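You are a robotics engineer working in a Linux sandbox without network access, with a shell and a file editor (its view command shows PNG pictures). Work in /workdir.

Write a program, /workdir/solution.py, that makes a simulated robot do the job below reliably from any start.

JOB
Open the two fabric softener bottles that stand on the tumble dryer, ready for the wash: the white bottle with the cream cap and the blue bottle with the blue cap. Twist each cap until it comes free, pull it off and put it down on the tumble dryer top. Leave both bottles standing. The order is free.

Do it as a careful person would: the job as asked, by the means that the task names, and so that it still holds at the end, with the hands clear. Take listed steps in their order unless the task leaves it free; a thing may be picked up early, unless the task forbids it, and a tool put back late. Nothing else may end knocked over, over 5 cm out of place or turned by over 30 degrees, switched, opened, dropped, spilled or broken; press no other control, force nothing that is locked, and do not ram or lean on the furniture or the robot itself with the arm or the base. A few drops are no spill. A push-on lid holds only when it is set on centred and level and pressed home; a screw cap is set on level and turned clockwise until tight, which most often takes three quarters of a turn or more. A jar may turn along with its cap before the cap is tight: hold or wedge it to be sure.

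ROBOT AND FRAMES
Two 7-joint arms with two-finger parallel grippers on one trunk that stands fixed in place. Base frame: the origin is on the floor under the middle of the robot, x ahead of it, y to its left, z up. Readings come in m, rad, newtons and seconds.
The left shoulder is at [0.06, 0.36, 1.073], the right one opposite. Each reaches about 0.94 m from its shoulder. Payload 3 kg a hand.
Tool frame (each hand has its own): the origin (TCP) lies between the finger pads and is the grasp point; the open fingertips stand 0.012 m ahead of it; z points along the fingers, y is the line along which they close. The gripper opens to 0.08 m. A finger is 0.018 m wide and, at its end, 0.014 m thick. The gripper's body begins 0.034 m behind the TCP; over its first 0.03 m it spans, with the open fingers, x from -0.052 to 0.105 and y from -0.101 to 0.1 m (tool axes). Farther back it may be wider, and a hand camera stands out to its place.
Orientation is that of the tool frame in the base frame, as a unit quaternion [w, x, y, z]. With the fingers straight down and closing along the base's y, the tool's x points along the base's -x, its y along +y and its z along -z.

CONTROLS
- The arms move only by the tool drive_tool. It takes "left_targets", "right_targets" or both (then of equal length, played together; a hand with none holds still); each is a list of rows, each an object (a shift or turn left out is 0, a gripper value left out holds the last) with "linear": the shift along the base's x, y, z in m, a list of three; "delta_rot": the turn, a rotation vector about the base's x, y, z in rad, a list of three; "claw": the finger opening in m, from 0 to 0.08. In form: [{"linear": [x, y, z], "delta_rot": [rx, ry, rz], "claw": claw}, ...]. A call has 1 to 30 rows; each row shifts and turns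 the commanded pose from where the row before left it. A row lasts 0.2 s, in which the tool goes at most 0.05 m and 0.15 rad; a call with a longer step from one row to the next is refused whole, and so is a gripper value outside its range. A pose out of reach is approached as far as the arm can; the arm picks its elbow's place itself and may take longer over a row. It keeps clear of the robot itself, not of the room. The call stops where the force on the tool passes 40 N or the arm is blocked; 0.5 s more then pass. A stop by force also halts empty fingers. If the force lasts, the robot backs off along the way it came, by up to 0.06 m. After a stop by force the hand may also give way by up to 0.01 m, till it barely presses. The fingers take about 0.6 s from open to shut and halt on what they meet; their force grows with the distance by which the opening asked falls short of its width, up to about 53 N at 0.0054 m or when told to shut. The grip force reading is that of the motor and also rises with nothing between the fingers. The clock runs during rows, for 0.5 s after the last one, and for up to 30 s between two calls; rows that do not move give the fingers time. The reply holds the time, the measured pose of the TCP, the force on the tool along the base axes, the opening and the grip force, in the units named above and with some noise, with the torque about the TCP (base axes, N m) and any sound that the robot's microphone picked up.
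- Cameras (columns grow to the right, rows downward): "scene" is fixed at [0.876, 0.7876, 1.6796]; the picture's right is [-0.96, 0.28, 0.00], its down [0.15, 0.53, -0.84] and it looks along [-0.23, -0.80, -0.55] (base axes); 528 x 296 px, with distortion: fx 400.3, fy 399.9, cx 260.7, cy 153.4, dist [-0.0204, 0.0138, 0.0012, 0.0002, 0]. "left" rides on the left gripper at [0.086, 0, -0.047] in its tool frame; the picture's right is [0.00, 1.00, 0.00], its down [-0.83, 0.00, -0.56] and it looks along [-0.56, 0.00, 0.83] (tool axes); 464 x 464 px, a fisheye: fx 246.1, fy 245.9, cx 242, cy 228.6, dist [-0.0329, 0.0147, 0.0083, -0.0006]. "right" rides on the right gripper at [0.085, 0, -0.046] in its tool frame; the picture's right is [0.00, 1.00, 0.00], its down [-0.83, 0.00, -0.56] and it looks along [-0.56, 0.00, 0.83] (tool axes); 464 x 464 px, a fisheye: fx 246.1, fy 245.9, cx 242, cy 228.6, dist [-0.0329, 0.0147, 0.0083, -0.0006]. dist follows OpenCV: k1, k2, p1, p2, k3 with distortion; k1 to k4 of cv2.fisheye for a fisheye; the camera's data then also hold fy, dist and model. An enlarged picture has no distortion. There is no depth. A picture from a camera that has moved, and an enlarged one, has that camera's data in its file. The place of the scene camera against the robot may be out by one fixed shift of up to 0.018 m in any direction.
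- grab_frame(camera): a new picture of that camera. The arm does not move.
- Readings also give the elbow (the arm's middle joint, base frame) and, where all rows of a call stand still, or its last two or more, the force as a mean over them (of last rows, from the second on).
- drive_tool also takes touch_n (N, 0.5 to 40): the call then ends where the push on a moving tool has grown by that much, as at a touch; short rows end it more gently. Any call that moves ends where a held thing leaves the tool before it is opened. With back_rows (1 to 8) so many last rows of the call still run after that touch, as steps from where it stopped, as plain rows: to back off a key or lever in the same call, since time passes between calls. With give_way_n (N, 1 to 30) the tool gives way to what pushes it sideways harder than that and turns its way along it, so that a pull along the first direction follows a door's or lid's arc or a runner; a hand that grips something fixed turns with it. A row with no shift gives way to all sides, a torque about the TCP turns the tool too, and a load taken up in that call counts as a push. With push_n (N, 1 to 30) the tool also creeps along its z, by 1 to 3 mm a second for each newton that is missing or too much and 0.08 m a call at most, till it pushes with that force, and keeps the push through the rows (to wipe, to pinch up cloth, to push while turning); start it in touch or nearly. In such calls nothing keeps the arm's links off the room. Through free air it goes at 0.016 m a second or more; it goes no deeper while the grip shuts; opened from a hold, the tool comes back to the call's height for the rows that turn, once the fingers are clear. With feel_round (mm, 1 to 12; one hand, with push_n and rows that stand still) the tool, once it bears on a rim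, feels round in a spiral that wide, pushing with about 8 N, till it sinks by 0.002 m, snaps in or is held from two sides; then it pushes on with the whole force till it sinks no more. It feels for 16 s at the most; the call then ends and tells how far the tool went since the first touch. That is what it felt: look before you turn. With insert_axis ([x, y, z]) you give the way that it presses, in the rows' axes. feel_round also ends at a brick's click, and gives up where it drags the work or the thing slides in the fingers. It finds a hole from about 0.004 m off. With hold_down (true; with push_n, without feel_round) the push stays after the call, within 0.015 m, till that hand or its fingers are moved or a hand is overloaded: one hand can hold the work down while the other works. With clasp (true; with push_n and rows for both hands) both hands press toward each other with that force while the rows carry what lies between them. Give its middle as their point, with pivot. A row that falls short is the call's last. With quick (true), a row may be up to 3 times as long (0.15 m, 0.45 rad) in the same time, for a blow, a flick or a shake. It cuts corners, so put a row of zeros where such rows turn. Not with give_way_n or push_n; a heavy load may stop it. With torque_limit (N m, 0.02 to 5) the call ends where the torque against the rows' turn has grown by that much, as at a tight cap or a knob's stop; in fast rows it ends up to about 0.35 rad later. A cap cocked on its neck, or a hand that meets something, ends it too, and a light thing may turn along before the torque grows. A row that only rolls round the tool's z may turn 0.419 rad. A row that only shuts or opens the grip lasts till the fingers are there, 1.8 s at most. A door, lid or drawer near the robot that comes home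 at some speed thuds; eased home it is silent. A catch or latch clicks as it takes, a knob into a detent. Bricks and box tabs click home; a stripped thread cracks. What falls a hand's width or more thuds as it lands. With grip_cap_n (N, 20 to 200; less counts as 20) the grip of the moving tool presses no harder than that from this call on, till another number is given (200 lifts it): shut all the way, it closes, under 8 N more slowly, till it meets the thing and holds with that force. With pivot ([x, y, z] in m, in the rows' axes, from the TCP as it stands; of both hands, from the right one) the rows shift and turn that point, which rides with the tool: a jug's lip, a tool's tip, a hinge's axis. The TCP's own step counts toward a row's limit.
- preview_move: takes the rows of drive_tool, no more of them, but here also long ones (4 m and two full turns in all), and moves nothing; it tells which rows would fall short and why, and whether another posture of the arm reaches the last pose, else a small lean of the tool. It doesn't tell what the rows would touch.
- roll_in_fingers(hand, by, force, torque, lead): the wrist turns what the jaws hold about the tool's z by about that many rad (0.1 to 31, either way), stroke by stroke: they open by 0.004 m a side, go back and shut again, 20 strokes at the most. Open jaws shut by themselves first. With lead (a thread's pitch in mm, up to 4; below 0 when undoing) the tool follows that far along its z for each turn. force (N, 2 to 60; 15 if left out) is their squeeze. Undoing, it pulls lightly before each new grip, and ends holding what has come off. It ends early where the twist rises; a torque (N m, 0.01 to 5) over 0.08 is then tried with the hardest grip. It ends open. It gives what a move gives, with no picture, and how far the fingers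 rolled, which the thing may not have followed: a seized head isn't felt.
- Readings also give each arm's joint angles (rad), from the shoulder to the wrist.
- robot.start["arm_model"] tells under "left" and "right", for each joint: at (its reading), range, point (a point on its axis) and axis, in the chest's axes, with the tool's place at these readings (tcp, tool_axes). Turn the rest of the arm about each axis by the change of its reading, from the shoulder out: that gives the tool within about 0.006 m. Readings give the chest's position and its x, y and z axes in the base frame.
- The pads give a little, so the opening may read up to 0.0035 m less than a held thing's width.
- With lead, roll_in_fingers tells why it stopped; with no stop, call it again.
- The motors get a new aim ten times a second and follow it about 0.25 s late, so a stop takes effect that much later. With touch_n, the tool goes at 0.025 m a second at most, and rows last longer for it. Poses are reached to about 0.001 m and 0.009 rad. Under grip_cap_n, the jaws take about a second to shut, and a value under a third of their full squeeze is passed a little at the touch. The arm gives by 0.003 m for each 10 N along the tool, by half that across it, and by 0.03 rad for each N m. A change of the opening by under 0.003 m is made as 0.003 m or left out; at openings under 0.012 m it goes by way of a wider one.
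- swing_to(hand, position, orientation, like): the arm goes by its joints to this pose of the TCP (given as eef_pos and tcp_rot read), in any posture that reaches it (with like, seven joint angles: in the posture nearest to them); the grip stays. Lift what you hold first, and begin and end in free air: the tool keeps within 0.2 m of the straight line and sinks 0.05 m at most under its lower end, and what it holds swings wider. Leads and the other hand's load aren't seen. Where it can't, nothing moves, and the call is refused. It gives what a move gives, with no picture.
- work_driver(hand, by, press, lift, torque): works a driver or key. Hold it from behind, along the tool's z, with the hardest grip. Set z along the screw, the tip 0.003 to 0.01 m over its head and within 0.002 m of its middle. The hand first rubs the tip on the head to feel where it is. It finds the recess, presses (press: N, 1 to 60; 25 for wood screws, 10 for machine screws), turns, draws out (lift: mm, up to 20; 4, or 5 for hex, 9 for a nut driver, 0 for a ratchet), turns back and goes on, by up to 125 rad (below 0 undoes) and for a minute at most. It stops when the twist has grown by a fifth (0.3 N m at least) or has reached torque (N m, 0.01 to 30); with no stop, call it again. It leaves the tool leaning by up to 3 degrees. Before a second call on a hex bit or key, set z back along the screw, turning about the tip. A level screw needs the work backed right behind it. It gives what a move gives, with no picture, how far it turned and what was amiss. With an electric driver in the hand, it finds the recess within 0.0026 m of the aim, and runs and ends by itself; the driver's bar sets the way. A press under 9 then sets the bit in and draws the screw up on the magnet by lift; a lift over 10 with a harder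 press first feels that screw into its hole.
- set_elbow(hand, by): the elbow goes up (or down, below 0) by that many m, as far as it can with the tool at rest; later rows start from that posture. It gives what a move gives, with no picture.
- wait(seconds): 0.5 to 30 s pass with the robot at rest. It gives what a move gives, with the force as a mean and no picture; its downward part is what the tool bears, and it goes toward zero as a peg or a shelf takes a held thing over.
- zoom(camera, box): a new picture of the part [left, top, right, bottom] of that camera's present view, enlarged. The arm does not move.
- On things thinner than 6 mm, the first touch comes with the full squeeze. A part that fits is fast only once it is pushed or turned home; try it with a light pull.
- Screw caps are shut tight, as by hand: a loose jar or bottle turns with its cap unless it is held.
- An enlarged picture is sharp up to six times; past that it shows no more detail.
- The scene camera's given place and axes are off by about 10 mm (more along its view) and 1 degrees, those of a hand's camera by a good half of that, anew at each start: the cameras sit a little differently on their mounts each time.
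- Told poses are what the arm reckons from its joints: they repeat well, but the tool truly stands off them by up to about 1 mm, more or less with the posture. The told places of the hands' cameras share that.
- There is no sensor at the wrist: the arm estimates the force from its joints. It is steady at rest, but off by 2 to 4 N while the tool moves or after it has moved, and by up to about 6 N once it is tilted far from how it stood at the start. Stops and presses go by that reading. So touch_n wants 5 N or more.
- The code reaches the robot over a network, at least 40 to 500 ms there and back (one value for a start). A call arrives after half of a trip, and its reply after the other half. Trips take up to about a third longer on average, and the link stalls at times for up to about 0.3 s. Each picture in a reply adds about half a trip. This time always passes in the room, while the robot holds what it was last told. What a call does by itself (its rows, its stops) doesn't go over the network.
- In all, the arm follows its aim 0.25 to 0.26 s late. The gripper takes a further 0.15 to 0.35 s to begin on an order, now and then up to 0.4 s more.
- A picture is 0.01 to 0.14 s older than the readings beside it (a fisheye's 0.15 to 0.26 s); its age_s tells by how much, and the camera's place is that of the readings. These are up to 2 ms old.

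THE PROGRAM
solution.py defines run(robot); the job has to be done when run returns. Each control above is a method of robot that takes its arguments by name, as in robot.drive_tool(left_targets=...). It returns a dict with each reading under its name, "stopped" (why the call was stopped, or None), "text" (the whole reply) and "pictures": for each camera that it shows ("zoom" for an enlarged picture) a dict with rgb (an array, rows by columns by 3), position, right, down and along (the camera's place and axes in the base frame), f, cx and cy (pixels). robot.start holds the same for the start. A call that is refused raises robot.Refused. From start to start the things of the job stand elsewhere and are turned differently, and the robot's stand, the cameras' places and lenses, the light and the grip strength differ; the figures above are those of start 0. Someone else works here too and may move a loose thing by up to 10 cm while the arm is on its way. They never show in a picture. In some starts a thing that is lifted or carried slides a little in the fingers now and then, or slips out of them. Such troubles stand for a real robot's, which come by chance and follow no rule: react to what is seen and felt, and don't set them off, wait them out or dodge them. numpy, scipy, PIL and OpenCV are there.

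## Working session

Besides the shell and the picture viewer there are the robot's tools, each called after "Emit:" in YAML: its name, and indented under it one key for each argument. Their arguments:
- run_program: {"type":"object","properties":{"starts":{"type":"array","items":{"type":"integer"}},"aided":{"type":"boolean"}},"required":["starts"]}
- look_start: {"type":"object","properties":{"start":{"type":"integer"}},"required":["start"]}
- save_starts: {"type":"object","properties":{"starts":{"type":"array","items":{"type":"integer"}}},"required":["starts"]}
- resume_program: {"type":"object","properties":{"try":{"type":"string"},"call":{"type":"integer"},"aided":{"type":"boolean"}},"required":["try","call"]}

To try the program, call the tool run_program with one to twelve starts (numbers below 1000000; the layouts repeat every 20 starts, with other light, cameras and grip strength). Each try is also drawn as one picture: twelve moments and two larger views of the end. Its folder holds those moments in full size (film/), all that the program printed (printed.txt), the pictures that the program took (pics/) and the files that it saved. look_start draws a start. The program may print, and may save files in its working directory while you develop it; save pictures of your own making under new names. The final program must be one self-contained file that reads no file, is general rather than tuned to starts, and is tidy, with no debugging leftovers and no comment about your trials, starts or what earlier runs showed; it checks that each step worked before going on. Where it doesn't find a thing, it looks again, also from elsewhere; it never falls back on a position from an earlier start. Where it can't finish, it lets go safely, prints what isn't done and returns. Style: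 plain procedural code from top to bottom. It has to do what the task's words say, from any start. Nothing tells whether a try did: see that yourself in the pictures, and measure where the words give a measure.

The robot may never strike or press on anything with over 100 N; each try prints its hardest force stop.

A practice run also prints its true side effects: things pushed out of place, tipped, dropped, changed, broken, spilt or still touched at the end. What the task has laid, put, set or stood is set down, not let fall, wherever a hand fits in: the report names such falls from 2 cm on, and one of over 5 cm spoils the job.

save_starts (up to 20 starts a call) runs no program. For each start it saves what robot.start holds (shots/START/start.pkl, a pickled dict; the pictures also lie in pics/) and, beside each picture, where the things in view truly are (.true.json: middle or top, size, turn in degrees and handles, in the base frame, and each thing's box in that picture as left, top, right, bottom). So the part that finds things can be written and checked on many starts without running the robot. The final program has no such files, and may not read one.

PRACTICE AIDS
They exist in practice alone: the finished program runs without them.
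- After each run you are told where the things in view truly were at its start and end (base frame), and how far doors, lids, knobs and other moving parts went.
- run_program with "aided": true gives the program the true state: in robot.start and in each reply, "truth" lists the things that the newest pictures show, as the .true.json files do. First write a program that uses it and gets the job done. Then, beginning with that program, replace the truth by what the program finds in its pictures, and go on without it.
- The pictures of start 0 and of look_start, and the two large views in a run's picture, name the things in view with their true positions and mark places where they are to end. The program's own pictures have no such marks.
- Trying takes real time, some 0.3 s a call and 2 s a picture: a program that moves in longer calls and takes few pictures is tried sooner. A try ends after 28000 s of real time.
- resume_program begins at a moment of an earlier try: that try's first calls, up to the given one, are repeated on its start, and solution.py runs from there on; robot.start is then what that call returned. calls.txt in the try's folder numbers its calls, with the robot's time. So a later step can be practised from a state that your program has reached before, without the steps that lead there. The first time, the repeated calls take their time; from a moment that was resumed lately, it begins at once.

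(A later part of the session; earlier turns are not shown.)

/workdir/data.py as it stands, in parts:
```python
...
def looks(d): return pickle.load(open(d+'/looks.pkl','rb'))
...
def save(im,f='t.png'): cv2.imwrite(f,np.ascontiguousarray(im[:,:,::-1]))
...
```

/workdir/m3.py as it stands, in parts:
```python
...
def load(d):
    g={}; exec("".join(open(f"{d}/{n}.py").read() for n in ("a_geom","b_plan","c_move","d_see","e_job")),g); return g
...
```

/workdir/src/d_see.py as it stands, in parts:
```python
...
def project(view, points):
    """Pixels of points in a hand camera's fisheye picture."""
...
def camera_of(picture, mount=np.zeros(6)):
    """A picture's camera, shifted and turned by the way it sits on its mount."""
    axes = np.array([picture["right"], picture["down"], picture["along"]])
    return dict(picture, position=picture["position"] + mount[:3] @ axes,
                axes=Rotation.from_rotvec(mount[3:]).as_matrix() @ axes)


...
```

```bash
cd /workdir; cat src/c_move.py src/d_see.py
```

```text
# ---------------------------------------------------------------- moving

def command(world, control, **arguments):
    world["now"] = getattr(world["robot"], control)(**arguments)
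    return world["now"]


def joints(world, hand):
    return np.array(world["now"][hand + "_joint angles"])


def tool_pose(world, hand):
    w, x, y, z = world["now"][hand + "_tcp_rot"]
    return np.array(world["now"][hand + "_eef_pos"]), Rotation.from_quat([x, y, z, w]).as_matrix()


def tool_heading(world, hand):
    axes = tool_pose(world, hand)[1]
    return np.arctan2(axes[0, 1], -axes[1, 1])


def opening(world, hand):
    return world["now"][hand + "_grip_width"]


def upward_force(world, hand):
    return world["now"][hand + "_force"][2]


def rows_for(shift=(0, 0, 0), rotation=(0, 0, 0), step=0.025, turn_step=0.1):
    """Rows that make a shift and a turn evenly."""
    count = max(int(np.ceil(max(np.linalg.norm(shift) / step, np.linalg.norm(rotation) / turn_step))), 1)
    return [{"linear": (np.array(shift) / count).tolist(), "delta_rot": (np.array(rotation) / count).tolist()}] * count


def drive(world, hand, rows, **options):
    """Play rows; gives the reason if they were stopped."""
    for k in range(0, len(rows), 30):
        stopped = command(world, "drive_tool", **{hand + "_targets": rows[k:k + 30]}, **options)["stopped"]
        if stopped:
            return stopped
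    return None


def move_to(world, hand, position, axes, step=0.025, within=0.002, **options):
    """Go straight to a pose through free air, and check that the hand got there."""
    for attempt in range(4):
        here, here_axes = tool_pose(world, hand)
        rotation = Rotation.from_matrix(axes @ here_axes.T).as_rotvec()
        leeway = 3 if attempt > 1 else 1
        if np.linalg.norm(position - here) < within * leeway and np.linalg.norm(rotation) < 12 * within * leeway:
            return
        if attempt < 3 and drive(world, hand, rows_for(position - here, rotation, step), **options):
            raise Trouble(f"the {hand} hand was stopped: {world['now']['stopped']}")
    raise Trouble(f"the {hand} hand did not reach its aim")


def move_through(world, hand, positions, axes):
    """Go through a row of poses without a halt, and check that the hand got to the last."""
    here, here_axes = tool_pose(world, hand)
    turns = Rotation.from_matrix(axes @ np.swapaxes([here_axes, *axes[:-1]], 1, 2)).as_rotvec()
    rows = [row for leg in zip(np.diff([here, *positions], axis=0), turns) for row in rows_for(*leg, 0.03, 0.12)]
    if drive(world, hand, rows):
        raise Trouble(f"the {hand} hand was stopped: {world['now']['stopped']}")
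    move_to(world, hand, positions[-1], axes[-1], within=0.003)


def set_jaws(world, hand, width):
    drive(world, hand, [{"claw": width}])
    if width and abs(opening(world, hand) - width) > 0.006:
        drive(world, hand, [{"claw": width}] * 4)
    return opening(world, hand)


def posture_for(world, hand, position, axes, like):
    q, reached = inverse(world["arms"][hand], position[None], axes[None], like[None], 40)
    return q[0] if reached[0] else None


def drawn_back(world, hand, q, distance):
    """Posture q with the hand nearer to the shoulder and a little higher."""
    position, axes = (v[0] for v in forward(world["arms"][hand], q[None])[:2])
    aim = bearing(world, hand, position)
    return posture_for(world, hand, position + distance * np.array([-np.cos(aim), -np.sin(aim), 0.35]), axes, q)


def station_posture(world, hand, x, y, z, slew, pitch):
    """A posture with the hand out on its own side, turned inward and pitched down (degrees)."""
    position, axes = np.array([x, -INWARD[hand] * y, z]), tool_axes(INWARD[hand] * slew * DEG, pitch * DEG)
    return inverse(world["arms"][hand], position[None], axes[None], REST_POSTURE[None], 40)[0][0]


def swing(world, hand, q):
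    """Go by the joints to a posture not far off; if the robot finds no such way, go straight."""
    position, axes = (v[0] for v in forward(world["arms"][hand], q[None])[:2])
    quaternion = np.roll(Rotation.from_matrix(axes).as_quat(), 1)
    try:
        stopped = command(world, "swing_to", hand=hand, position=position.tolist(),
                          orientation=quaternion.tolist(), like=q.tolist())["stopped"]
    except world["robot"].Refused:
        return move_to(world, hand, position, axes, within=0.01)
    if stopped:
        raise Trouble(f"the {hand} arm was stopped: {stopped}")


def travel(world, hand, goal):
    """Swing the arm to a posture, by a way that keeps clear of things, furniture and the other arm."""
    arm, tree, start = world["arms"][hand], things(world), joints(world, hand)
    if np.abs(goal - start).max() < 0.03:
        return
    other_arm = arm_balls(world["arms"][OTHER[hand]], joints(world, OTHER[hand])[None])[0]
    outs, ins = ([None] + [drawn_back(world, hand, q, d) for d in (0.1, 0.2)] for q in (start, goal))
    rest, ways = station_posture(world, hand, *REST_POSE), []
    for vias in [(a, b, c) for a in outs for b in (None, rest) for c in ins]:
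        way = [start] + [q for q in vias if q is not None] + [goal]
        track = np.vstack([np.linspace(a, b, 25) for a, b in zip(way, way[1:])])
        gaps = room_for(world, tree, arm_balls(arm, track), BALL_RADII, other_arm)
        squeeze = max(min(0.035, gaps[0], gaps[-1]) - gaps.min(), 0)
        if squeeze < 0.004 or gaps.min() > 0.012:
            ways.append((np.abs(np.diff(way, axis=0)).max(1).sum() + 0.3 * len(way) + 150 * squeeze, way))
    if not ways:
        raise Trouble(f"no clear way for the {hand} arm")
    way = min(ways, key=lambda found: found[0])[1]
    for a, b in zip(way, way[1:]):
        for q in np.linspace(a, b, int(np.abs((b - a) * SWING_WEIGHTS).max()) + 2)[1:]:
            swing(world, hand, q)


def retire(world, hand):
    travel(world, hand, station_posture(world, hand, *REST_POSE))


def lower_to_touch(world, hand, most):
    """Go down gently till what the hand holds bears on something; tells whether it did."""
    return drive(world, hand, rows_for(-most * UP, step=0.002 if most < 0.04 else 0.005), touch_n=7) is not None


def back_out(world, hand, approach):
    """Open the jaws and leave a grip the way the hand came."""
    if set_jaws(world, hand, OPEN) < OPEN - 0.01:
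        raise Trouble(f"the {hand} jaws did not open")
    position, axes = tool_pose(world, hand)
    over, near = way_in(world, position, axes, *approach)
    move_to(world, hand, near, axes, step=0.015, within=0.004)
    move_to(world, hand, over, axes, within=0.006)
    world["engaged"].pop(hand, None)


# ---------------------------------------------------------------- seeing

def project(view, points):
    """Pixels of points in a hand camera's fisheye picture."""
    x, y, z = np.moveaxis((points - view["position"]) @ view["axes"].T, -1, 0)
    across = np.hypot(x, y) + 1e-9
    angle = np.arctan2(across, z)
    scale = angle * np.polyval([*view["dist"][3::-1], 1], angle ** 2) / across
    return np.stack([view["cx"] + view["f"] * x * scale, view["cy"] + view["fy"] * y * scale], -1)


def sample(layer, pixels, outside=0.0):
    """Values of a picture at a two-dimensional array of pixels."""
    return cv2.remap(layer, pixels.astype(np.float32), None, cv2.INTER_LINEAR, borderValue=(outside,) * 4)


def blur(layer, width):
    return cv2.GaussianBlur(layer.astype(np.float32), (0, 0), width)


def camera_of(picture, mount=np.zeros(6)):
    """A picture's camera, shifted and turned by the way it sits on its mount."""
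    axes = np.array([picture["right"], picture["down"], picture["along"]])
    return dict(picture, position=picture["position"] + mount[:3] @ axes,
                axes=Rotation.from_rotvec(mount[3:]).as_matrix() @ axes)


def find_mount(pictures, position, axes):
    """How a camera sits on its hand, from where it sees the open pads: the two spots that are dark in every picture."""
    grey = np.max([picture["rgb"].max(2) for picture in pictures], 0)
    pads, seen = position + PAD_MIDDLES @ axes.T, []
    for middle in project(camera_of(pictures[-1]), pads):
        for _ in range(2):
            u, v = middle.astype(int)
            window = grey[v - 55:v + 55, u - 50:u + 50]
            dark = ndimage.binary_opening(window < np.percentile(window, [4, 50]) @ [0.55, 0.45], iterations=2)
            labels = ndimage.label(dark)[0]
            pad = labels == np.argmax(np.bincount(labels.ravel(), dark.ravel()))
            middle = np.array(ndimage.center_of_mass(pad))[::-1] + [u - 50, v - 55]
        if not 700 < pad.sum() < 3000:
            return None
        seen.append(middle)
    return least_squares(lambda mount: np.r_[(project(camera_of(pictures[-1], mount), pads) - seen).ravel() / 0.4,
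                                             mount / MOUNT_PLAY], np.zeros(6), x_scale=MOUNT_PLAY).x


def top_grid(world, height, step, border=0.0):
    """Points over the whole top, in rows along x."""
    x, y = (np.arange(-border, size + border + 1e-6, step) for size in (TOP_DEPTH, TOP_WIDTH))
    return np.stack(np.meshgrid(world["front"] + x, world["right"] + y, [world["height"] + height],
                                indexing="ij"), -1)[:, :, 0]


def develop(world, view):
    """Add layers to a view: colour against that of the top, the bottles' colours, and edges of any contrast."""
    rgb = blur(view["rgb"], 0.9) + 8
    top = sample(rgb, project(view, top_grid(world, 0, 0.015))).reshape(-1, 3)
    rgb /= np.median(top[top.sum(1) >= np.percentile(top.sum(1), 25)], 0) + 1
    colour = (np.log(blur(rgb, 0.8)) @ COLOUR_AXES).astype(np.float32)
    yellow, red = colour[..., 1], colour[..., 2]
    cream = np.clip((yellow - np.abs(red - 0.01) - 0.02) / 0.07, 0, 1) * np.clip((0.45 - yellow) / 0.1, 0, 1)
    gy, gx = np.gradient(rgb @ COLOUR_AXES * [1, 2, 1.5], axis=(0, 1))
    power = (gx ** 2 + gy ** 2).sum(2)
    edges = np.dstack([(gx ** 2 - gy ** 2).sum(2), 2 * (gx * gy).sum(2)])
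    edges /= (blur(power, 3) + 2 * np.median(power) + 1e-5)[..., None]
    return dict(view, colour=colour, edges=edges, white=cream, blue=np.clip((-yellow - 0.35) / 0.25, 0, 1))


def in_sight(view, pixels):
    """Whether pixels lie in the picture and clear of the hand itself."""
    u, v = np.moveaxis(pixels - [view["cx"], view["cy"]], -1, 0)
    inside = ((pixels > 1) & (pixels < np.array(view["rgb"].shape[1::-1]) - 2)).all(-1)
    return inside & (np.hypot(u, v) < 255) & (v < np.where(np.abs(u) > 65, 70, 150))


def hidden(world, view, points, bottles):
    """Whether one of these bottles stands between the camera and each point."""
    rays = points[:, None] + np.linspace(0, 1, 50)[:, None] ** 1.5 * (view["position"] - points)[:, None]
    blocked = np.zeros(len(points), bool)
    for bottle in bottles:
        x, y, z = np.moveaxis((rays - [*bottle["pose"][:2], world["height"]]) @ spin(bottle["pose"][2]), -1, 0)
        a, b, n = (np.interp(z, PROFILE[:, 0], PROFILE[:, k]) for k in (1, 2, 3))
        a, b = (np.where(z > CAP_FOOT, CAP_RADIUS, v) - 0.001 for v in (a, b))
        high = (CAP_TOP if bottle["capped"] else PROFILE[-1, 0]) - 0.001
        blocked |= ((z > 0) & (z < high) & (np.abs(x / a) ** n + np.abs(y / b) ** n < 1)).any(1)
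    return blocked


def past_bottles(world, view, caps=True):
    """A layer that is 1 where the picture shows neither the hand, nor a bottle, nor (if asked) a loose cap."""
    rows, columns = view["rgb"].shape[:2]
    layer = in_sight(view, np.dstack(np.meshgrid(np.arange(columns), np.arange(rows)))).astype(np.uint8)
    for bottle in world["bottles"]:
        rings = placed(bottle_surface(bottle["capped"]), bottle["pose"], world["height"])
        parts = [rings[k:k + 4] for k in range(0, len(rings) - 1, 3)]
        for part in parts + ([cap_surface(bottle["cap_at"])] if caps and bottle["cap_at"] is not None else []):
            cv2.fillConvexPoly(layer, cv2.convexHull(project(view, part.reshape(-1, 3)).astype(np.int32)), 0)
    return cv2.erode(layer, np.ones((11, 11), np.uint8)).astype(np.float32)


def outline(world, view, bottle, others):
    """Points on the visible outline of a bottle, and their pieces of it as outward normals in the picture."""
    rings = bottle_surface(bottle["capped"], around=48)
    rings[rings[..., 2] >= CAP_FOOT, 2] += THREAD_PITCH * bottle["turned"] / (2 * np.pi)
    rings = placed(np.concatenate([rings[:1] * [0.5, 0.5, 1], rings]), bottle["pose"], world["height"])
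    pixels = project(view, rings)
    up, around = np.diff(pixels, axis=0), np.roll(pixels, -1, 1) - pixels
    a, b = up + np.roll(up, -1, 1), around[1:] + around[:-1]
    facing = (a[..., 0] * b[..., 1] > a[..., 1] * b[..., 0]).astype(int)
    sides, rims = facing - np.roll(facing, 1, 1), -np.diff(facing, axis=0)
    points = np.vstack([(rings[1:] + rings[:-1])[sides != 0], (rings + np.roll(rings, -1, 1))[1:-1][rims != 0]]) / 2
    pieces = np.vstack([(sides[..., None] * up)[sides != 0], (rims[..., None] * around[1:-1])[rims != 0]])
    seen = in_sight(view, project(view, points)) & ~hidden(world, view, points, [bottle] + others)
    return points[seen], pieces[seen, ::-1] * [1, -1]


def match(world, view, bottle, others, shifts, softness=0.0):
    """How well the picture shows the bottle's outline, for each shift of it over the top, and the outline's length."""
    key = bottle["name"], softness
    if key not in view:
        gy, gx = np.gradient(blur(view[bottle["name"]], 1.5))
        view[key] = blur(np.dstack([view["edges"], -8 * gx, -8 * gy]), softness + 0.3)
    points, normals = outline(world, view, bottle, others)
    if len(points) < 10:
        return np.zeros(len(shifts)), 0.0
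    on_cap = points[:, 2] > world["height"] + CAP_FOOT
    normals *= np.where(on_cap, 2.5, 1.0)[:, None]
    length, coloured = np.hypot(*normals.T) + 1e-9, on_cap | (bottle["name"] == "blue")
    weights = np.c_[(normals[:, 0] ** 2 - normals[:, 1] ** 2) / length, 2 * normals.prod(1) / length,
                    normals * coloured[:, None]]
    found = sample(view[key], project(view, points + np.c_[shifts, 0 * shifts[:, 0]][:, None]))
    return (found * weights).sum((1, 2)), length.sum()


def square(reach, step):
    marks = np.arange(-reach, reach + 1e-9, step)
    return np.stack(np.meshgrid(marks, marks), -1).reshape(-1, 2)


def fit_bottle(world, views, bottle, others, reach, yaws):
    """The pose near the bottle's present one that suits the views best, and how clearly they show it."""
    places = []
    for view in views:
        shifts = square(reach, 0.002)
        scores = match(world, view, bottle, others, shifts, 2.0)[0]
        places.append(bottle["pose"][:2] + shifts[np.argmax(scores)])
    shifts, yaws = square(0.0035, 0.0007), bottle["pose"][2] + yaws
    tables = [[match(world, view, dict(bottle, pose=np.r_[place, yaw]), others, shifts) for yaw in yaws]
              for view, place in zip(views, places)]
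    lengths = np.array([[length for _, length in table] for table in tables])
    scores = np.array([[scores for scores, _ in table] for table in tables])
    merit = (scores.max(2) - 0.3 * lengths).sum(0)
    k = np.argmax(ndimage.gaussian_filter1d(merit, 0.7, mode="nearest"))
    places = np.array(places) + shifts[scores[:, k].argmax(1)]
    weights = np.maximum(scores[:, k].max(1), 1.0) ** 2
    return np.r_[weights @ places / weights.sum(), yaws[k]], scores[:, k].max(1).sum() / (lengths[:, k].sum() + 20)


def find_top(world, views):
    """Shift the top to where the views show its bright rectangle; gives how clearly they do."""
    step, border = 0.004, 0.22
    grid, slopes = top_grid(world, 0, step, border), np.zeros(1)
    for view in views:
        pixels = project(view, grid)
        light = blur(sample(view["colour"][..., 0], pixels), 1.0)
        slopes = slopes + np.clip(np.gradient(light), -0.04, 0.04) * in_sight(view, pixels) / (0.04 * len(views))
    rim = np.zeros((2, round((TOP_DEPTH + 2 * RIM) / step) + 1, round((TOP_WIDTH + 2 * RIM) / step) + 1), np.float32)
    rim[0, 0], rim[0, -1], rim[1, :, 0], rim[1, :, -1] = 1, -1, 1, -1
    fits = sum(cv2.matchTemplate(slope.astype(np.float32), side, cv2.TM_CCORR) for slope, side in zip(slopes, rim))
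    fits = blur(fits, 1.0) / np.abs(rim).sum()
    world["front"], world["right"] = grid[np.unravel_index(np.argmax(fits), fits.shape)][:2] + RIM
    return fits.max()


def peaks(scores, count):
    """The indices of the highest local maxima."""
    found = np.argwhere(scores == ndimage.maximum_filter(scores, 11))
    return [tuple(index) for index in found[np.argsort(-scores[tuple(found.T)])[:count]]]


def spots(layer):
    """What stands out in a layer of 4 mm cells at the size of a cap."""
    return blur(layer, 3) - blur(layer, 8)


def find_bottle(world, views, bottle, others):
    """Search the whole top for a capped bottle; gives its pose and how clearly the views show it."""
    heights = (0.25,) if bottle["name"] == "white" else (0.255, 0.22, 0.17)
    layers = [sample(view[bottle["name"]], project(view, top_grid(world, height, 0.004, 0.02)))
              for view in views for height in heights]
    grid, found = top_grid(world, 0, 0.004, 0.02), []
    for index in peaks(spots(np.mean(layers, 0)), 3):
        guess = dict(bottle, pose=np.r_[grid[index][:2], 0.0])
        found.append(fit_bottle(world, views, guess, others, 0.016, np.arange(0, 180, 12) * DEG))
    guess = dict(bottle, pose=max(found, key=lambda fit: fit[1])[0])
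    return fit_bottle(world, views, guess, others, 0.012, np.arange(-24, 25, 2) * DEG)


def find_clutter(world, views):
    """Points in the coloured things on the top, and round the green soap jar wherever its white spout may be."""
    heights, step = np.arange(0.004, 0.135, 0.01), 0.008
    grid = top_grid(world, 0, step)
    cells = grid + heights[:, None, None, None] * UP
    bare, coloured = np.zeros(cells.shape[:3], int), np.zeros(cells.shape[:3], int)
    for view in views:
        vivid = np.hypot(view["colour"][..., 1] / 0.3, view["colour"][..., 2] / 0.16) > 1
        vivid = ndimage.binary_fill_holes(ndimage.binary_closing(vivid, np.ones((7, 7))))
        pixels = project(view, cells.reshape(-1, *grid.shape[1:]))
        layers = np.dstack([past_bottles(world, view), vivid, ndimage.binary_dilation(vivid, iterations=2)])
        seen, on, near = np.moveaxis(sample(layers.astype(np.float32), pixels).reshape(cells.shape) > 0.5, -1, 0)
        bare += seen & ~near
        coloured += seen & on
    solid = np.logical_and.accumulate((bare == 0) & (coloured > 0), 0)
    labels, count = ndimage.label(ndimage.binary_opening(solid[1], np.ones((2, 2))))
    points = [np.zeros((0, 3))]
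    for k in range(1, count + 1):
        hull = cells[solid & (labels == k)]
        _, yellow, red = np.median([sample(view["colour"], project(view, hull[None]))[0] for view in views], (0, 1))
        if red < min(-0.15, 2 * yellow):
            near = np.linalg.norm(grid[..., :2] - np.median(hull[:, :2], 0), axis=-1) < SPOUT_REACH
            points += [hull, grid[near] + SPOUT_HEIGHT * UP]
        else:
            lowest = [hull[np.unique(project(view, hull) // 7, axis=0, return_index=True)[1], 2] for view in views]
            points.append(hull[hull[:, 2] < np.percentile(np.concatenate(lowest), 88) + 0.025])
    return np.vstack(points)


def find_cap(world, views, bottle, heights):
    """Search the top for a bottle's loose cap at these heights; gives its middle and how much it stands out."""
    masks, best = [past_bottles(world, view, caps=False) for view in views], (None, 0.0)
    for height in heights:
        grid = top_grid(world, height, 0.004, 0.03)
        layers = [sample(np.dstack([view[bottle["name"]] * mask, mask]), project(view, grid))
                  for view, mask in zip(views, masks)]
        colour, seen = np.moveaxis(np.sum(layers, 0), -1, 0)
        scores = spots((colour / (seen + 0.2 * len(views) ** 0.5)) ** 2)
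        if bottle["cap_at"] is not None:
            scores *= np.interp(np.linalg.norm(grid - bottle["cap_at"], axis=-1), [0.03, 0.08], [1.0, 0.4])
        if scores.max() > best[1]:
            best = grid[peaks(scores, 1)[0]], scores.max()
    return best


def picture_from(world, hand):
    return world["robot"].grab_frame(camera=hand)["pictures"][hand]


def view_from(world, hand):
    return develop(world, camera_of(picture_from(world, hand), world["mounts"][hand]))


def look_round(world, shift):
    """Pictures of the top from three places for each hand."""
    views = []
    for hand in HANDS:
        pictures = []
        for pose in (REST_POSE, *np.add(SURVEY_POSES, shift)):
            travel(world, hand, station_posture(world, hand, *pose))
            pictures.append(picture_from(world, hand))
        if world["mounts"].get(hand) is None:
            world["mounts"][hand] = find_mount([world["robot"].start["pictures"][hand]] + pictures,
                                               *tool_pose(world, hand))
        if world["mounts"][hand] is None:
            raise Trouble(f"the {hand} camera does not show its finger pads")
        views += [camera_of(picture, world["mounts"][hand]) for picture in pictures]
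        retire(world, hand)
    return views


def is_home(bottle):
    off = bottle["pose"] - bottle["home"]
    return np.hypot(*off[:2]) < HOME_SHIFT and abs(off[2] + DRIFT) < HOME_TURN


def locate(world, views, name):
    """Find a bottle, or find it again: where it stands, and whether its cap is on."""
    others = [bottle for bottle in world["bottles"] if bottle["name"] != name]
    known = [bottle for bottle in world["bottles"] if bottle["name"] == name]
    bottle = known[0] if known else {"name": name, "turned": 0.0, "loose": False, "cap_at": None, "cap_down": False,
                                     "handled": False, "setbacks": 0}
    capped, (pose, clearness) = True, find_bottle(world, views, dict(bottle, capped=True), others)
    if bottle["loose"]:
        bare = fit_bottle(world, views, dict(bottle, capped=False), others, 0.03, np.arange(-32, 33, 4) * DEG)
        if clearness < max(0.85 * bare[1], CLEAR):
            capped, (pose, clearness) = False, bare
    if clearness < (CLEAR if capped else FAINT):
        raise Trouble(f"the {name} bottle is not seen standing on the dryer")
    if known:
        off = np.r_[pose[:2] - bottle["pose"][:2], wrap(pose[2] - bottle["pose"][2], np.pi)]
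        if np.hypot(*off[:2]) > MOVED and not bottle["handled"] and is_home(bottle):
            bottle["home"] = bottle["home"] + off
        bottle.update(pose=bottle["pose"] + off, capped=capped, handled=False)
    else:
        world["bottles"].append(dict(bottle, pose=pose, home=pose, capped=capped))


def survey(world, shift):
    """Look the whole top over: its rim, the bottles, loose caps and what else lies there."""
    cameras = look_round(world, shift)
    if not world["bottles"] and find_top(world, [develop(world, view) for view in cameras]) < 0.3:
        raise Trouble("the dryer's top is not seen")
    views = [develop(world, view) for view in cameras]
    for name in NAMES:
        locate(world, views, name)
    for bottle in world["bottles"]:
        middle, contrast = (None, 0.0) if bottle["capped"] else find_cap(world, views, bottle, CAP_LEVELS)
        bottle["cap_at"] = middle if contrast > CAP_CONTRAST else None
    world["clutter"] = find_clutter(world, views)
    for bottle in world["bottles"]:
        middle = bottle["cap_at"]
        bottle["cap_down"] = (middle is not None and middle[2] < world["height"] + 0.04
                              and edge_room(world, middle) > -RIM
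                              and (np.linalg.norm((world["clutter"] - middle)[:, :2], axis=1) > 0.015).all())


def look_at(world, hand, bottle, reach=0.02, turn=12, clear=CLEAR):
    """Check with one hand's camera that a bottle is where it should be, and correct its pose."""
    others = [other for other in world["bottles"] if other is not bottle]
    pose, clearness = fit_bottle(world, [view_from(world, hand)], bottle, others, reach,
                                 np.arange(-turn, turn + 1, 2) * DEG)
    off = pose - bottle["pose"]
    if clearness < clear or np.hypot(*off[:2]) > MOVED:
        raise Trouble(f"the {bottle['name']} bottle is not where it was")
    pose = bottle["pose"] + off * [1, 1, 0.5]
    untouched = not bottle["handled"] and np.array_equal(bottle["pose"], bottle["home"])
    bottle.update(pose=pose, home=pose if untouched else bottle["home"], handled=False)
```

```bash
cd /workdir; cat src/e_job.py src/z_dev.py
```

```text
# ---------------------------------------------------------------- the job

def check_grip(world, hand, slack=0.006):
    if abs(opening(world, hand) - 2 * CAP_RADIUS) > slack:
        raise Trouble(f"the {hand} jaws do not hold the cap")


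def take_cap(world, bottle, grip, turn=12):
    """Grip the cap, looking on the way whether the bottle is still there; gives the pose and the unloaded force."""
    hand, axes = grip["hand"], tool_axes(grip["heading"], grip["pitch"])
    travel(world, hand, grip["track"][0])
    look_at(world, hand, bottle, turn=turn)
    world["engaged"][hand] = CAP_APPROACH
    move_to(world, hand, grip_points(world, hand, bottle["pose"]) - CAP_APPROACH[0] * axes[:, 2], axes, step=0.02)
    look_at(world, hand, bottle, turn=turn)
    bottle["handled"] = True
    move_to(world, hand, grip_points(world, hand, bottle["pose"]), axes, within=0.0015, touch_n=10)
    start, force = tool_pose(world, hand), upward_force(world, hand)
    set_jaws(world, hand, 0.0)
    check_grip(world, hand)
    return start, force


def regrip(world, hand, start):
    """Open the jaws, go back round the cap and shut them again."""
    if set_jaws(world, hand, OPEN) < OPEN - 0.01:
        raise Trouble(f"the {hand} jaws did not open")
    move_to(world, hand, *start, step=0.01, within=0.0015)
    set_jaws(world, hand, 0.0)
    check_grip(world, hand)


def twist(world, hand, angle, pace):
    """Turn the hand anticlockwise about the vertical; gives how far it went."""
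    heading = tool_heading(world, hand)
    if drive(world, hand, rows_for(rotation=angle * UP, turn_step=pace)):
        raise Trouble(f"the twist was stopped: {world['now']['stopped']}")
    return wrap(tool_heading(world, hand) - heading)


def carry(world, bottle, route, grip):
    """Take a bottle along a route just clear of the top; if it slides in the jaws, stand it down at once."""
    hand = grip["hand"]
    take_cap(world, bottle, grip)
    standing, heading = upward_force(world, hand), tool_heading(world, hand)
    lead = (bottle["pose"] - tool_pose(world, hand)[0]) * [1, 1, 0]
    stops = in_steps(np.vstack([bottle["pose"], route[1:]]), 0.2, 90 * DEG)
    stops -= spin(stops[:, 2] - stops[0, 2]) @ lead
    drive(world, hand, rows_for(CARRY_LIFT * UP, step=0.004))
    hanging = upward_force(world, hand)
    for shift in np.diff(stops, axis=0):
        if upward_force(world, hand) > min(hanging + 6, standing - 3) or drive(
                world, hand, rows_for(shift * [1, 1, 0], shift[2] * UP, step=0.008, turn_step=0.08), touch_n=6):
            break
    if upward_force(world, hand) < hanging + 6:
        lower_to_touch(world, hand, CARRY_LIFT + 0.001)
    turn = wrap(tool_heading(world, hand) - heading)
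    bottle["pose"] = np.r_[tool_pose(world, hand)[0][:2], bottle["pose"][2] + turn] + spin(turn) @ lead
    back_out(world, hand, CAP_APPROACH)
    look_at(world, hand, bottle)


def bring(world, bottle, goal, margin):
    """Carry a bottle to a pose, in as many goes as it takes."""
    for _ in range(8):
        miss = bottle["pose"] - goal
        if np.hypot(*miss[:2]) < 0.008 and abs(miss[2]) < 7 * DEG:
            return
        route = route_to(world, explore(world, bottle, bottle["pose"]), goal)
        legs = route is not None and (plan_carry(world, bottle, route, margin)
                                      or plan_carry(world, bottle, route, margin / 2))
        if not legs:
            raise Trouble(f"no way to carry the {bottle['name']} bottle")
        retire(world, OTHER[legs[0][1]["hand"]])
        carry(world, bottle, *legs[0])
    raise Trouble(f"the {bottle['name']} bottle did not get to its place")


def hold_body(world, bottle, hold):
    """Take the bottle by its waist, across its narrow side."""
    hand = hold["hand"]
    travel(world, hand, hold["track"][0])
    look_at(world, hand, bottle)
    heading = hold["heading"] + np.clip(wrap(bottle["pose"][2] - hold["heading"], np.pi), -3 * DEG, 3 * DEG)
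    positions, axes = (v[0] for v in hold_paths(world, np.array([[*bottle["pose"][:2], heading]])))
    world["engaged"][hand] = HOLD_APPROACH
    move_to(world, hand, positions[3], axes[3], step=0.02)
    look_at(world, hand, dict(bottle), reach=0.004, turn=0, clear=FAINT)
    bottle["handled"] = True
    move_to(world, hand, positions[4], axes[4], within=0.0015, touch_n=12)
    if not 0.052 < set_jaws(world, hand, 0.0) < 0.070:
        raise Trouble(f"the {hand} jaws missed the {bottle['name']} bottle's waist")
    bottle["pose"] = bottle["pose"] + [0, 0, wrap(heading - bottle["pose"][2], np.pi)]


def held_torque(world, holder, bottle):
    """The torque about the bottle's axis that the holding hand feels."""
    lever = (bottle["pose"] - tool_pose(world, holder)[0]) * [1, 1, 0]
    return world["now"][holder + "_ft_torque"][2] - np.cross(lever, world["now"][holder + "_force"])[2]


def loosen(world, bottle, hold, margin):
    """With one hand on the body, turn the cap with the other till only a last bit of its thread holds."""
    holder, hand = hold["hand"], OTHER[hold["hand"]]
    holds = [h for h in body_holds(world, bottle, bottle["pose"][None], margin / 2) if h["hand"] == holder]
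    retire(world, hand)
    hold_body(world, bottle, holds[0] if holds else hold)
    grips = twist_grips(world, bottle, bottle["pose"], holder, joints(world, holder), margin / 2)
    if not grips:
        raise Trouble(f"no room to turn the {bottle['name']} bottle's cap")
    start = take_cap(world, bottle, grips[0], turn=0)[0]
    slack = held_torque(world, holder, bottle)
    for _ in range(12):
        turned = twist(world, hand, min(grips[0]["turn"], LOOSE_TURN - bottle["turned"]),
                       0.14 if bottle["turned"] else 0.06)
        if held_torque(world, holder, bottle) - slack < EASY_TORQUE:
            bottle["turned"] += turned
        if bottle["turned"] > LOOSE_TURN - 12 * DEG:
            break
        regrip(world, hand, start)
    else:
        raise Trouble(f"the {bottle['name']} bottle's cap stays tight")
    bottle["loose"] = True
    back_out(world, hand, CAP_APPROACH)
    retire(world, hand)
    back_out(world, holder, HOLD_APPROACH)
    look_at(world, holder, bottle)
    retire(world, holder)


def run_off(world, bottle, grip, margin):
    """Unscrew a loose cap stroke by stroke till it lifts off without the bottle; gives its way down to the top."""
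    hand, way = grip["hand"], None
    start, empty = take_cap(world, bottle, grip)
    for _ in range(int(720 * DEG / grip["turn"])):
        drive(world, hand, rows_for(-PRESS * UP, step=0.003))
        bottle["turned"] += twist(world, hand, grip["turn"], 0.14)
        way = way or plan_cap_place(world, bottle, hand, grip["pitch"], joints(world, hand), margin / 2) or grip["way"]
        for lift in TEST_LIFTS:
            drive(world, hand, rows_for(lift * UP, step=0.004) + [{}])
            if upward_force(world, hand) < empty - FELT_WEIGHT:
                break
        else:
            return way
        lower_to_touch(world, hand, tool_pose(world, hand)[0][2] - start[0][2] + 0.001)
        regrip(world, hand, start)
    raise Trouble(f"the {bottle['name']} bottle's cap does not come free")


def set_cap_down(world, bottle, hand, way):
    """Take the cap that the jaws have lifted along its way, and stand it on the top."""
    world["engaged"][hand] = STRAIGHT_UP
    check_grip(world, hand, slack=0.017)
    bottle.update(capped=False, cap_at=None)
    move_to(world, hand, np.r_[tool_pose(world, hand)[0][:2], way["positions"][0, 2]], tool_pose(world, hand)[1],
            step=0.01, within=0.003)
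    move_through(world, hand, way["positions"][1:], way["axes"][1:])
    touched = lower_to_touch(world, hand, 0.035)
    check_grip(world, hand, slack=0.017)
    if not touched:
        raise Trouble(f"the {bottle['name']} bottle's cap did not touch the top")
    bottle.update(cap_at=tool_pose(world, hand)[0], cap_down=True)
    back_out(world, hand, STRAIGHT_UP)


def loosen_one(world, bottle, margin):
    """Find a place where both hands can get at the bottle, clearing the other one away if need be."""
    station = plan_station(world, bottle, margin)
    for other in world["bottles"]:
        if other is not bottle and other["capped"] and (station is None or station["cost"] > FAIR_COST):
            cleared = plan_parking(world, bottle, other, margin)
            if cleared and (station is None or cleared["cost"] + 0.3 < station["cost"]):
                bring(world, other, cleared["parking"], margin)
                station = cleared
    if station is None:
        raise Trouble(f"no place to hold the {bottle['name']} bottle")
    bring(world, bottle, station["hold"]["pose"], margin)
    loosen(world, bottle, station["hold"], margin)
    stand_home(world, bottle, margin)


def stand_home(world, bottle, margin):
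    """Stand a bottle back where it was found."""
    if not is_home(bottle):
        end = plan_end_pose(world, bottle, margin)
        bring(world, bottle, end["pose"] if end else bottle["home"] - [0, 0, DRIFT], margin)


def open_one(world, bottle, margin):
    """Take the loosened cap off a bottle that stands at home, and set it down."""
    grip = plan_finish(world, bottle, bottle["pose"], margin)
    if bottle["turned"] < FREE_TURN and (grip is None or grip["cost"] > FAIR_COST):
        end = plan_end_pose(world, bottle, margin)
        if end and (grip is None or end["cost"] + 0.4 < grip["cost"]):
            bring(world, bottle, end["pose"], margin)
            grip = plan_finish(world, bottle, bottle["pose"], margin / 2)
    if grip is None:
        raise Trouble(f"no room to unscrew the {bottle['name']} bottle's cap")
    retire(world, OTHER[grip["hand"]])
    set_cap_down(world, bottle, grip["hand"], run_off(world, bottle, grip, margin))


def fetch_cap(world, bottle, margin):
    """Pick up a cap that has slipped out and lies on something else, and set it down on the bare top."""
    grip = plan_fetch(world, bottle, margin / 2)
    if grip is None:
        raise Trouble(f"the {bottle['name']} bottle's cap lies out of reach")
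    hand, axes = grip["hand"], tool_axes(grip["heading"], grip["pitch"])
    retire(world, OTHER[hand])
    travel(world, hand, grip["track"][0])
    world["engaged"][hand] = STRAIGHT_UP
    move_to(world, hand, bottle["cap_at"] + 0.09 * UP, axes)
    seen, contrast = find_cap(world, [view_from(world, hand)], bottle, [bottle["cap_at"][2] - world["height"]])
    if contrast < CAP_CONTRAST or np.linalg.norm(seen - bottle["cap_at"]) > 0.025:
        raise Trouble(f"the {bottle['name']} bottle's cap is not where it was")
    move_to(world, hand, bottle["cap_at"] + 0.035 * UP, axes)
    lower_to_touch(world, hand, 0.032)
    set_jaws(world, hand, 0.0)
    check_grip(world, hand, slack=0.017)
    set_cap_down(world, bottle, hand, grip["way"])


def let_go(world):
    """Set down what the hands hold, free them and draw them back."""
    for hand, approach in sorted(world["engaged"].items(), key=lambda item: item[1] is HOLD_APPROACH):
        if approach is not HOLD_APPROACH and 0.025 < opening(world, hand) < 0.07:
            lower_to_touch(world, hand, max(tool_pose(world, hand)[0][2] - world["height"] - 0.01, 0.002))
        back_out(world, hand, approach)
        retire(world, hand)
    for hand in HANDS:
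        retire(world, hand)


def next_step(world):
    """The next thing to do and its bottle: both caps are loosened first, as an open bottle is not carried."""
    bottles = [b for b in world["bottles"] if b["setbacks"] < 5]
    bottles.sort(key=lambda b: (b["setbacks"] // 3, -b["home"][0]))
    steps = ([(loosen_one, b) for b in bottles if not b["loose"]]
             + [(stand_home, b) for b in bottles if b["capped"] and b["turned"] < FREE_TURN and not is_home(b)]
             + [(open_one, b) for b in bottles if b["capped"]]
             + [(fetch_cap, b) for b in bottles if b["cap_at"] is not None and not b["cap_down"]])
    return steps[0] if steps else (None, None)


def undone(world):
    """What is left of the job, by the last survey and the steps since."""
    found = {bottle["name"]: bottle for bottle in world["bottles"]}
    return [f"the {name} bottle was not found" if name not in found
            else f"the {name} bottle is not open" if found[name]["capped"]
            else f"the {name} bottle's cap is not seen on the dryer's top"
            for name in NAMES if name not in found or not found[name]["cap_down"]]


def run(robot):
    world = {"robot": robot, "now": robot.start, "arms": read_arms(robot.start), "mounts": {}, "engaged": {},
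             "height": TOP_HEIGHT, "front": 0.6, "right": -TOP_WIDTH / 2, "clutter": np.zeros((0, 3)), "bottles": []}
    idle, trouble = 0, None
    for attempt in range(12):
        bottle, idle = None, idle + 1
        try:
            let_go(world)
            survey(world, SURVEY_SHIFTS[attempt % len(SURVEY_SHIFTS)])
            if not undone(world):
                print("Both bottles stand open, and their caps lie on the dryer.")
                return
            step, bottle = next_step(world)
            while step:
                idle = 0
                step(world, bottle, 0.01 if bottle["setbacks"] < 2 else 0.005)
                step, bottle = next_step(world)
        except (Trouble, robot.Refused) as setback:
            print("Setback:", setback)
            trouble = setback
            if bottle:
                bottle["setbacks"] += 1
        if idle >= len(SURVEY_SHIFTS):
            break
    try:
        let_go(world)
    except (Trouble, robot.Refused) as setback:
        print("The hands could not be drawn back:", setback)
    print("Not done:", "; ".join(undone(world)) or f"the result could not be confirmed: {trouble}")


import pickle, time
np.set_printoptions(precision=3, suppress=True, linewidth=250)
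DEV = {"looks": [], "log": []}


def log(tag, hand, *more):
    n = DEV["world"]["now"]
    DEV["log"].append(" ".join(str(x) for x in (n["time_s"], tag, hand, n[hand + "_eef_pos"], "F", n[hand + "_force"], "T", n[hand + "_ft_torque"], "w", n[hand + "_grip_width"], "q", np.round(n[hand + "_joint angles"], 2).tolist(), *more)))


_command, _run, _fit, _picture_from, _find_cap, _find_top = command, run, fit_bottle, picture_from, find_cap, find_top


def command(world, control, **a):
    DEV["world"] = world
    try:
        r = _command(world, control, **a)
    except Exception as e:
        DEV["log"].append("REFUSED %s %s %s" % (control, a if control == "swing_to" else "", e))
        raise
    hand = a.get("hand") or ("left" if "left_targets" in a else "right")
    extra = {k: v for k, v in r.items() if not k.startswith(("left", "right", "chest", "time", "text", "pict", "truth", "stopped", "stops so"))}
    if control == "swing_to":
        log("  swing", hand, "dq %.2f" % np.abs(np.array(a["like"]) - r[hand + "_joint angles"]).max(), r["stopped"] or "", extra or "")
    else:
        log("  drive%d" % len(a[hand + "_targets"]), hand, r["stopped"] or "", extra or "")
    return r


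def picture_from(world, hand):
    r = world["robot"].grab_frame(camera=hand)
    DEV["looks"].append({"camera": hand, "pic": r["pictures"][hand], "truth": r.get("truth"), "now": {k: v for k, v in world["now"].items() if k not in ("pictures", "truth", "text")},
                         "world": {k: pickle.loads(pickle.dumps(v)) for k, v in world.items() if k not in ("robot", "now", "arms")}})
    return r["pictures"][hand]


def fit_bottle(world, views, bottle, others, reach, yaws):
    pose, q = _fit(world, views, bottle, others, reach, yaws)
    if len(yaws) != 15:
        DEV["log"].append("%s FIT #%d n%d %s %s capped %d off %s q %.2f" % (world["now"]["time_s"], len(DEV["looks"]) - 1, len(views), bottle["name"], pose, bottle["capped"], ((pose - bottle["pose"]) * [1e3, 1e3, 57.3]).round(1), q))
    return pose, q


def find_cap(world, views, bottle, heights):
    r = _find_cap(world, views, bottle, heights)
    DEV["log"].append("%s CAP %s %s %.2f expected %s" % (world["now"]["time_s"], bottle["name"], *r, bottle["cap_at"]))
    return r


def traced(f):
    def g(world, *a, **k):
        DEV["log"].append("%s STEP %s %s" % (world["now"]["time_s"], f.__name__, [x["name"] for x in a if isinstance(x, dict) and "name" in x]))
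        try:
            return f(world, *a, **k)
        except Trouble as t:
            DEV["log"].append("%s TROUBLE %s %s" % (world["now"]["time_s"], f.__name__, t))
            raise
    return g


for _n in "survey loosen_one stand_home open_one fetch_cap carry loosen run_off set_cap_down let_go".split():
    globals()[_n] = traced(globals()[_n])


def run(robot):
    try:
        _run(robot)
    finally:
        open("log.txt", "w").write("\n".join(DEV["log"]))
        pickle.dump({"looks": DEV["looks"], "start": dict(robot.start)}, open("looks.pkl", "wb"))
        print("cpu", round(time.process_time()), [int(np.degrees(b["turned"])) for b in DEV["world"]["bottles"]])
```

```bash
cd /workdir; ls runs | tail -60; cat v1.py; cat ends.py; cat c1.py; pgrep -af mock; grep -h CAP runs/024*/log.txt
```

```text
013_start2
015_start11
015_start13
015_start14
015_start15
015_start16
015_start3
015_start4
015_start5
015_start6
015_start7
015_start8
015_start9
016_start0
016_start10
016_start17
016_start18
016_start19
016_start8
017_start101
017_start102
017_start103
017_start104
017_start105
017_start106
017_start107
017_start109
017_start111
017_start112
017_start113
017_start114
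018_start103
019_start103
020_start103
021_start103
022_start103
023_start115
023_start116
023_start117
023_start118
023_start119
023_start120
023_start121
023_start123
023_start125
023_start126
023_start128
023_start132
024_start142
024_start144
024_start145
024_start147
024_start149
024_start150
024_start151
024_start152
024_start153
024_start154
024_start156
024_start158
import pickle, sys, numpy as np
from PIL import Image, ImageDraw
D=pickle.load(open(sys.argv[1]+"/looks.pkl","rb"))
ids=[int(a) for a in sys.argv[2:]]
o=Image.new("RGB",(464*3,380*((len(ids)+2)//3)))
    t=Image.fromarray(D["looks"][i]["pic"]["rgb"][:380]); ImageDraw.Draw(t).text((3,3),"%d t=%s"%(i,D["looks"][i]["now"]["time_s"]),fill=(255,0,0)); o.paste(t,(464*(k%3),380*(k//3)))
o.save("t.png")
import sys, glob
from PIL import Image, ImageDraw
ds = sys.argv[1:]
W,H=640,400
cols=2 if len(ds)<=6 else 3
tiles=[]
for d in ds:
    im=Image.open(d+"/film.png").convert("RGB")
    a=im.crop((0,620,440,980)).resize((330,270)); b=im.crop((750,600,1170,850)).resize((420,250))
    t=Image.new("RGB",(750,270)); t.paste(a,(0,0)); t.paste(b,(330,10)); ImageDraw.Draw(t).text((4,4),d.split('/')[-1],fill=(255,0,0))
    tiles.append(t)
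cols=2
out=Image.new("RGB",(750*cols,270*((len(tiles)+cols-1)//cols)))
for i,t in enumerate(tiles): out.paste(t,(750*(i%cols),270*(i//cols)))
out.save("t.png")
# did anything loose move between the first and the last survey?
import pickle, sys, glob, numpy as np
from PIL import Image, ImageDraw
exec("".join(open(f"src/{n}.py").read() for n in ("a_geom","b_plan","c_move","d_see","e_job")))
tiles=[]
for d in sys.argv[1:]:
    D=pickle.load(open(d+"/looks.pkl","rb"))
    w=D["looks"][-1]["world"]; row=[]
    for l in (D["looks"][1],D["looks"][-5]):
        v=camera_of(l["pic"],w["mounts"][l["camera"]])
        row.append(sample(v["rgb"],project(v,top_grid(w,0,0.004,0.02)))[::-1,::-1])
    t=Image.fromarray(np.hstack(row)); ImageDraw.Draw(t).text((2,2),d[5:],fill=(255,0,0)); tiles.append(t)
W,H=tiles[0].size; c=4
o=Image.new("RGB",((W+6)*c,(H+4)*((len(tiles)+c-1)//c)))
for i,t in enumerate(tiles): o.paste(t,((W+6)*(i%c),(H+4)*(i//c)))
o.save("t.png")
438.8 CAP blue [0.676 0.246 0.87 ] 0.49 expected [0.674 0.24  0.866]
438.8 CAP white [0.624 0.142 0.87 ] 0.29 expected [0.624 0.14  0.879]
442.5 CAP blue [0.68  0.234 0.885] 0.48 expected [0.679 0.236 0.866]
442.5 CAP white [0.656 0.314 0.87 ] 0.39 expected [0.653 0.312 0.867]
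561.7 CAP blue [0.688 0.19  0.885] 0.49 expected [0.684 0.188 0.868]
561.7 CAP white [ 0.688 -0.014  0.87 ] 0.33 expected [ 0.682 -0.011  0.866]
439.2 CAP blue [0.68  0.198 0.87 ] 0.48 expected [0.673 0.193 0.867]
439.2 CAP white [0.624 0.054 0.87 ] 0.10 expected [0.624 0.068 0.867]
473.4 CAP blue [ 0.728 -0.062  0.87 ] 0.46 expected [ 0.725 -0.065  0.866]
473.4 CAP white [ 0.652 -0.066  0.87 ] 0.31 expected [ 0.649 -0.064  0.867]
489.4 CAP blue [0.708 0.162 0.87 ] 0.49 expected [0.706 0.161 0.866]
489.4 CAP white [0.684 0.058 0.87 ] 0.28 expected [0.68  0.059 0.874]
503.8 CAP blue [ 0.728 -0.166  0.87 ] 0.42 expected [ 0.727 -0.165  0.869]
503.8 CAP white [0.704 0.21  0.87 ] 0.33 expected [0.702 0.209 0.867]
504.9 CAP blue [ 0.7  -0.03  0.87] 0.47 expected [ 0.695 -0.037  0.868]
504.9 CAP white [0.668 0.194 0.87 ] 0.38 expected [0.67  0.19  0.867]
464.5 CAP blue [0.676 0.162 0.87 ] 0.48 expected [0.674 0.159 0.866]
464.5 CAP white [0.62  0.038 0.87 ] 0.03 expected [0.623 0.06  0.867]
491.5 CAP blue [0.672 0.162 0.87 ] 0.49 expected [0.676 0.162 0.87 ]
491.5 CAP white [0.62  0.054 0.87 ] 0.06 expected None
517.9 CAP blue [0.672 0.162 0.87 ] 0.48 expected [0.672 0.162 0.87 ]
517.9 CAP white [ 0.544 -0.27   0.915] 0.05 expected None
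446.8 CAP blue [0.676 0.118 0.87 ] 0.49 expected [0.674 0.116 0.867]
446.8 CAP white [ 0.7   -0.082  0.87 ] 0.29 expected [ 0.7   -0.083  0.867]
396.2 CAP blue [0.68  0.138 0.885] 0.47 expected [0.678 0.137 0.867]
396.2 CAP white [ 0.656 -0.046  0.87 ] 0.28 expected [ 0.653 -0.038  0.868]
404.6 CAP blue [0.628 0.238 0.885] 0.42 expected [0.629 0.236 0.866]
404.6 CAP white [ 0.632 -0.238  0.87 ] 0.29 expected [ 0.629 -0.239  0.868]
```

```bash
cd /workdir; cat > k1.py <<'E'
# collect final surveys
import pickle, sys, glob, numpy as np, re
from PIL import Image, ImageDraw
exec("".join(open(f"src/{n}.py").read() for n in ("a_geom","b_plan","c_move","d_see","e_job")))
out=[]
for d in sorted(glob.glob("runs/01[67]_*")+glob.glob("runs/02[34]_*")):
    try: D=pickle.load(open(d+"/looks.pkl","rb"))
    except Exception as e: print(d,e); continue
    L=D["looks"]
    # surveys: 6 consecutive looks l,l,l,r,r,r
    log=open(d+"/log.txt").read()
    ends=[int(m) for m in re.findall(r"FIT #(\d+) n6 blue",log)]
    ends=sorted(set(ends))
    for e in ends:
        ls=L[e-5:e+1]; w=ls[-1]["world"]
        out.append(dict(run=d,end=e,first=e==ends[0],pics=[(l["camera"],l["pic"]) for l in ls],world=w,
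            after=L[e+1]["world"] if e+1<len(L) else None))
    print(d,ends)
pickle.dump(out,open("surveys.pkl","wb"))
E
python3 k1.py; cat runs/024_start153/printed.txt | head -30; ls runs/024_start153
```

```text
runs/016_start0 [5, 43]
runs/016_start10 [5, 34]
runs/016_start17 [5, 43]
runs/016_start18 [5, 37]
runs/016_start19 [5, 31]
runs/016_start8 [5, 43]
runs/017_start101 [5, 31]
runs/017_start102 [5, 43]
runs/017_start103 [5, 41, 49, 55, 61]
runs/017_start104 [5, 34]
runs/017_start105 [5, 43]
runs/017_start106 [5, 40]
runs/017_start107 [5, 37]
runs/017_start109 [11, 49]
runs/017_start111 [5, 40]
runs/017_start112 [5, 40]
runs/017_start113 [5, 46]
runs/017_start114 [5, 31]
runs/023_start115 [5, 31]
runs/023_start116 [5, 34]
runs/023_start117 [5, 31]
runs/023_start118 [5, 34]
runs/023_start119 [5, 46]
runs/023_start120 [5, 49]
runs/023_start121 [5, 40]
runs/023_start123 [5, 37]
runs/023_start125 [5, 43, 51, 81, 111, 141, 147, 153]
runs/023_start126 [5, 40]
runs/023_start128 [5, 43]
runs/023_start132 [5, 11, 17, 49]
runs/024_start142 [5, 37]
runs/024_start144 [5, 37]
runs/024_start145 [5, 43]
runs/024_start147 [5, 40]
runs/024_start149 [5, 37]
runs/024_start150 [5, 40]
runs/024_start151 [5, 46]
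runs/024_start152 [5, 40]
runs/024_start153 [5, 37, 43, 49]
runs/024_start154 [5, 31]
runs/024_start156 [5, 31]
runs/024_start158 [5, 37]
Not done: the white bottle's cap is not seen on the dryer's top
cpu 66 [286, 307]
calls.txt
film
film.png
log.txt
looks.pkl
pics
printed.txt
solution.py
```

```bash
cd /workdir; cat > k2.py <<'E'
import pickle, sys, numpy as np
from PIL import Image, ImageDraw
exec("".join(open(f"src/{n}.py").read() for n in ("a_geom","b_plan","c_move","d_see","e_job")))
S=pickle.load(open("surveys.pkl","rb"))
rows=[]
for key in sys.argv[1:]:
    s=[s for s in S if s["run"].endswith(key) and not s["first"]][0]
    w=s["world"]; b=[b for b in w["bottles"] if b["name"]=="white"][0]
    row=[]
    for hand,p in s["pics"]:
        v=camera_of(p,w["mounts"][hand]); u,vv=project(v,b["cap_at"]).astype(int)
        t=Image.fromarray(p["rgb"]).crop((u-40,vv-40,u+40,vv+40)).resize((240,240),Image.BICUBIC)
        ImageDraw.Draw(t).text((2,2),key,fill=(255,0,0))
        row.append(np.array(t))
    rows.append(np.hstack(row))
Image.fromarray(np.vstack(rows)).save("t.png")
E
python3 k2.py start153 start147 start142 start150; cat runs/023_start132/printed.txt; grep -n "TROUBLE" runs/023_start132/log.txt runs/017_start109/log.txt
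```

```text
Setback: no place to hold the blue bottle
Setback: no place to hold the blue bottle
Both bottles stand open, and their caps lie on the dryer.
cpu 235 [275, 285]
runs/023_start132/log.txt:18:28.7 TROUBLE loosen_one no place to hold the blue bottle
runs/023_start132/log.txt:34:77.1 TROUBLE loosen_one no place to hold the blue bottle
runs/017_start109/log.txt:14:24.8 TROUBLE survey the right camera does not show its finger pads
```

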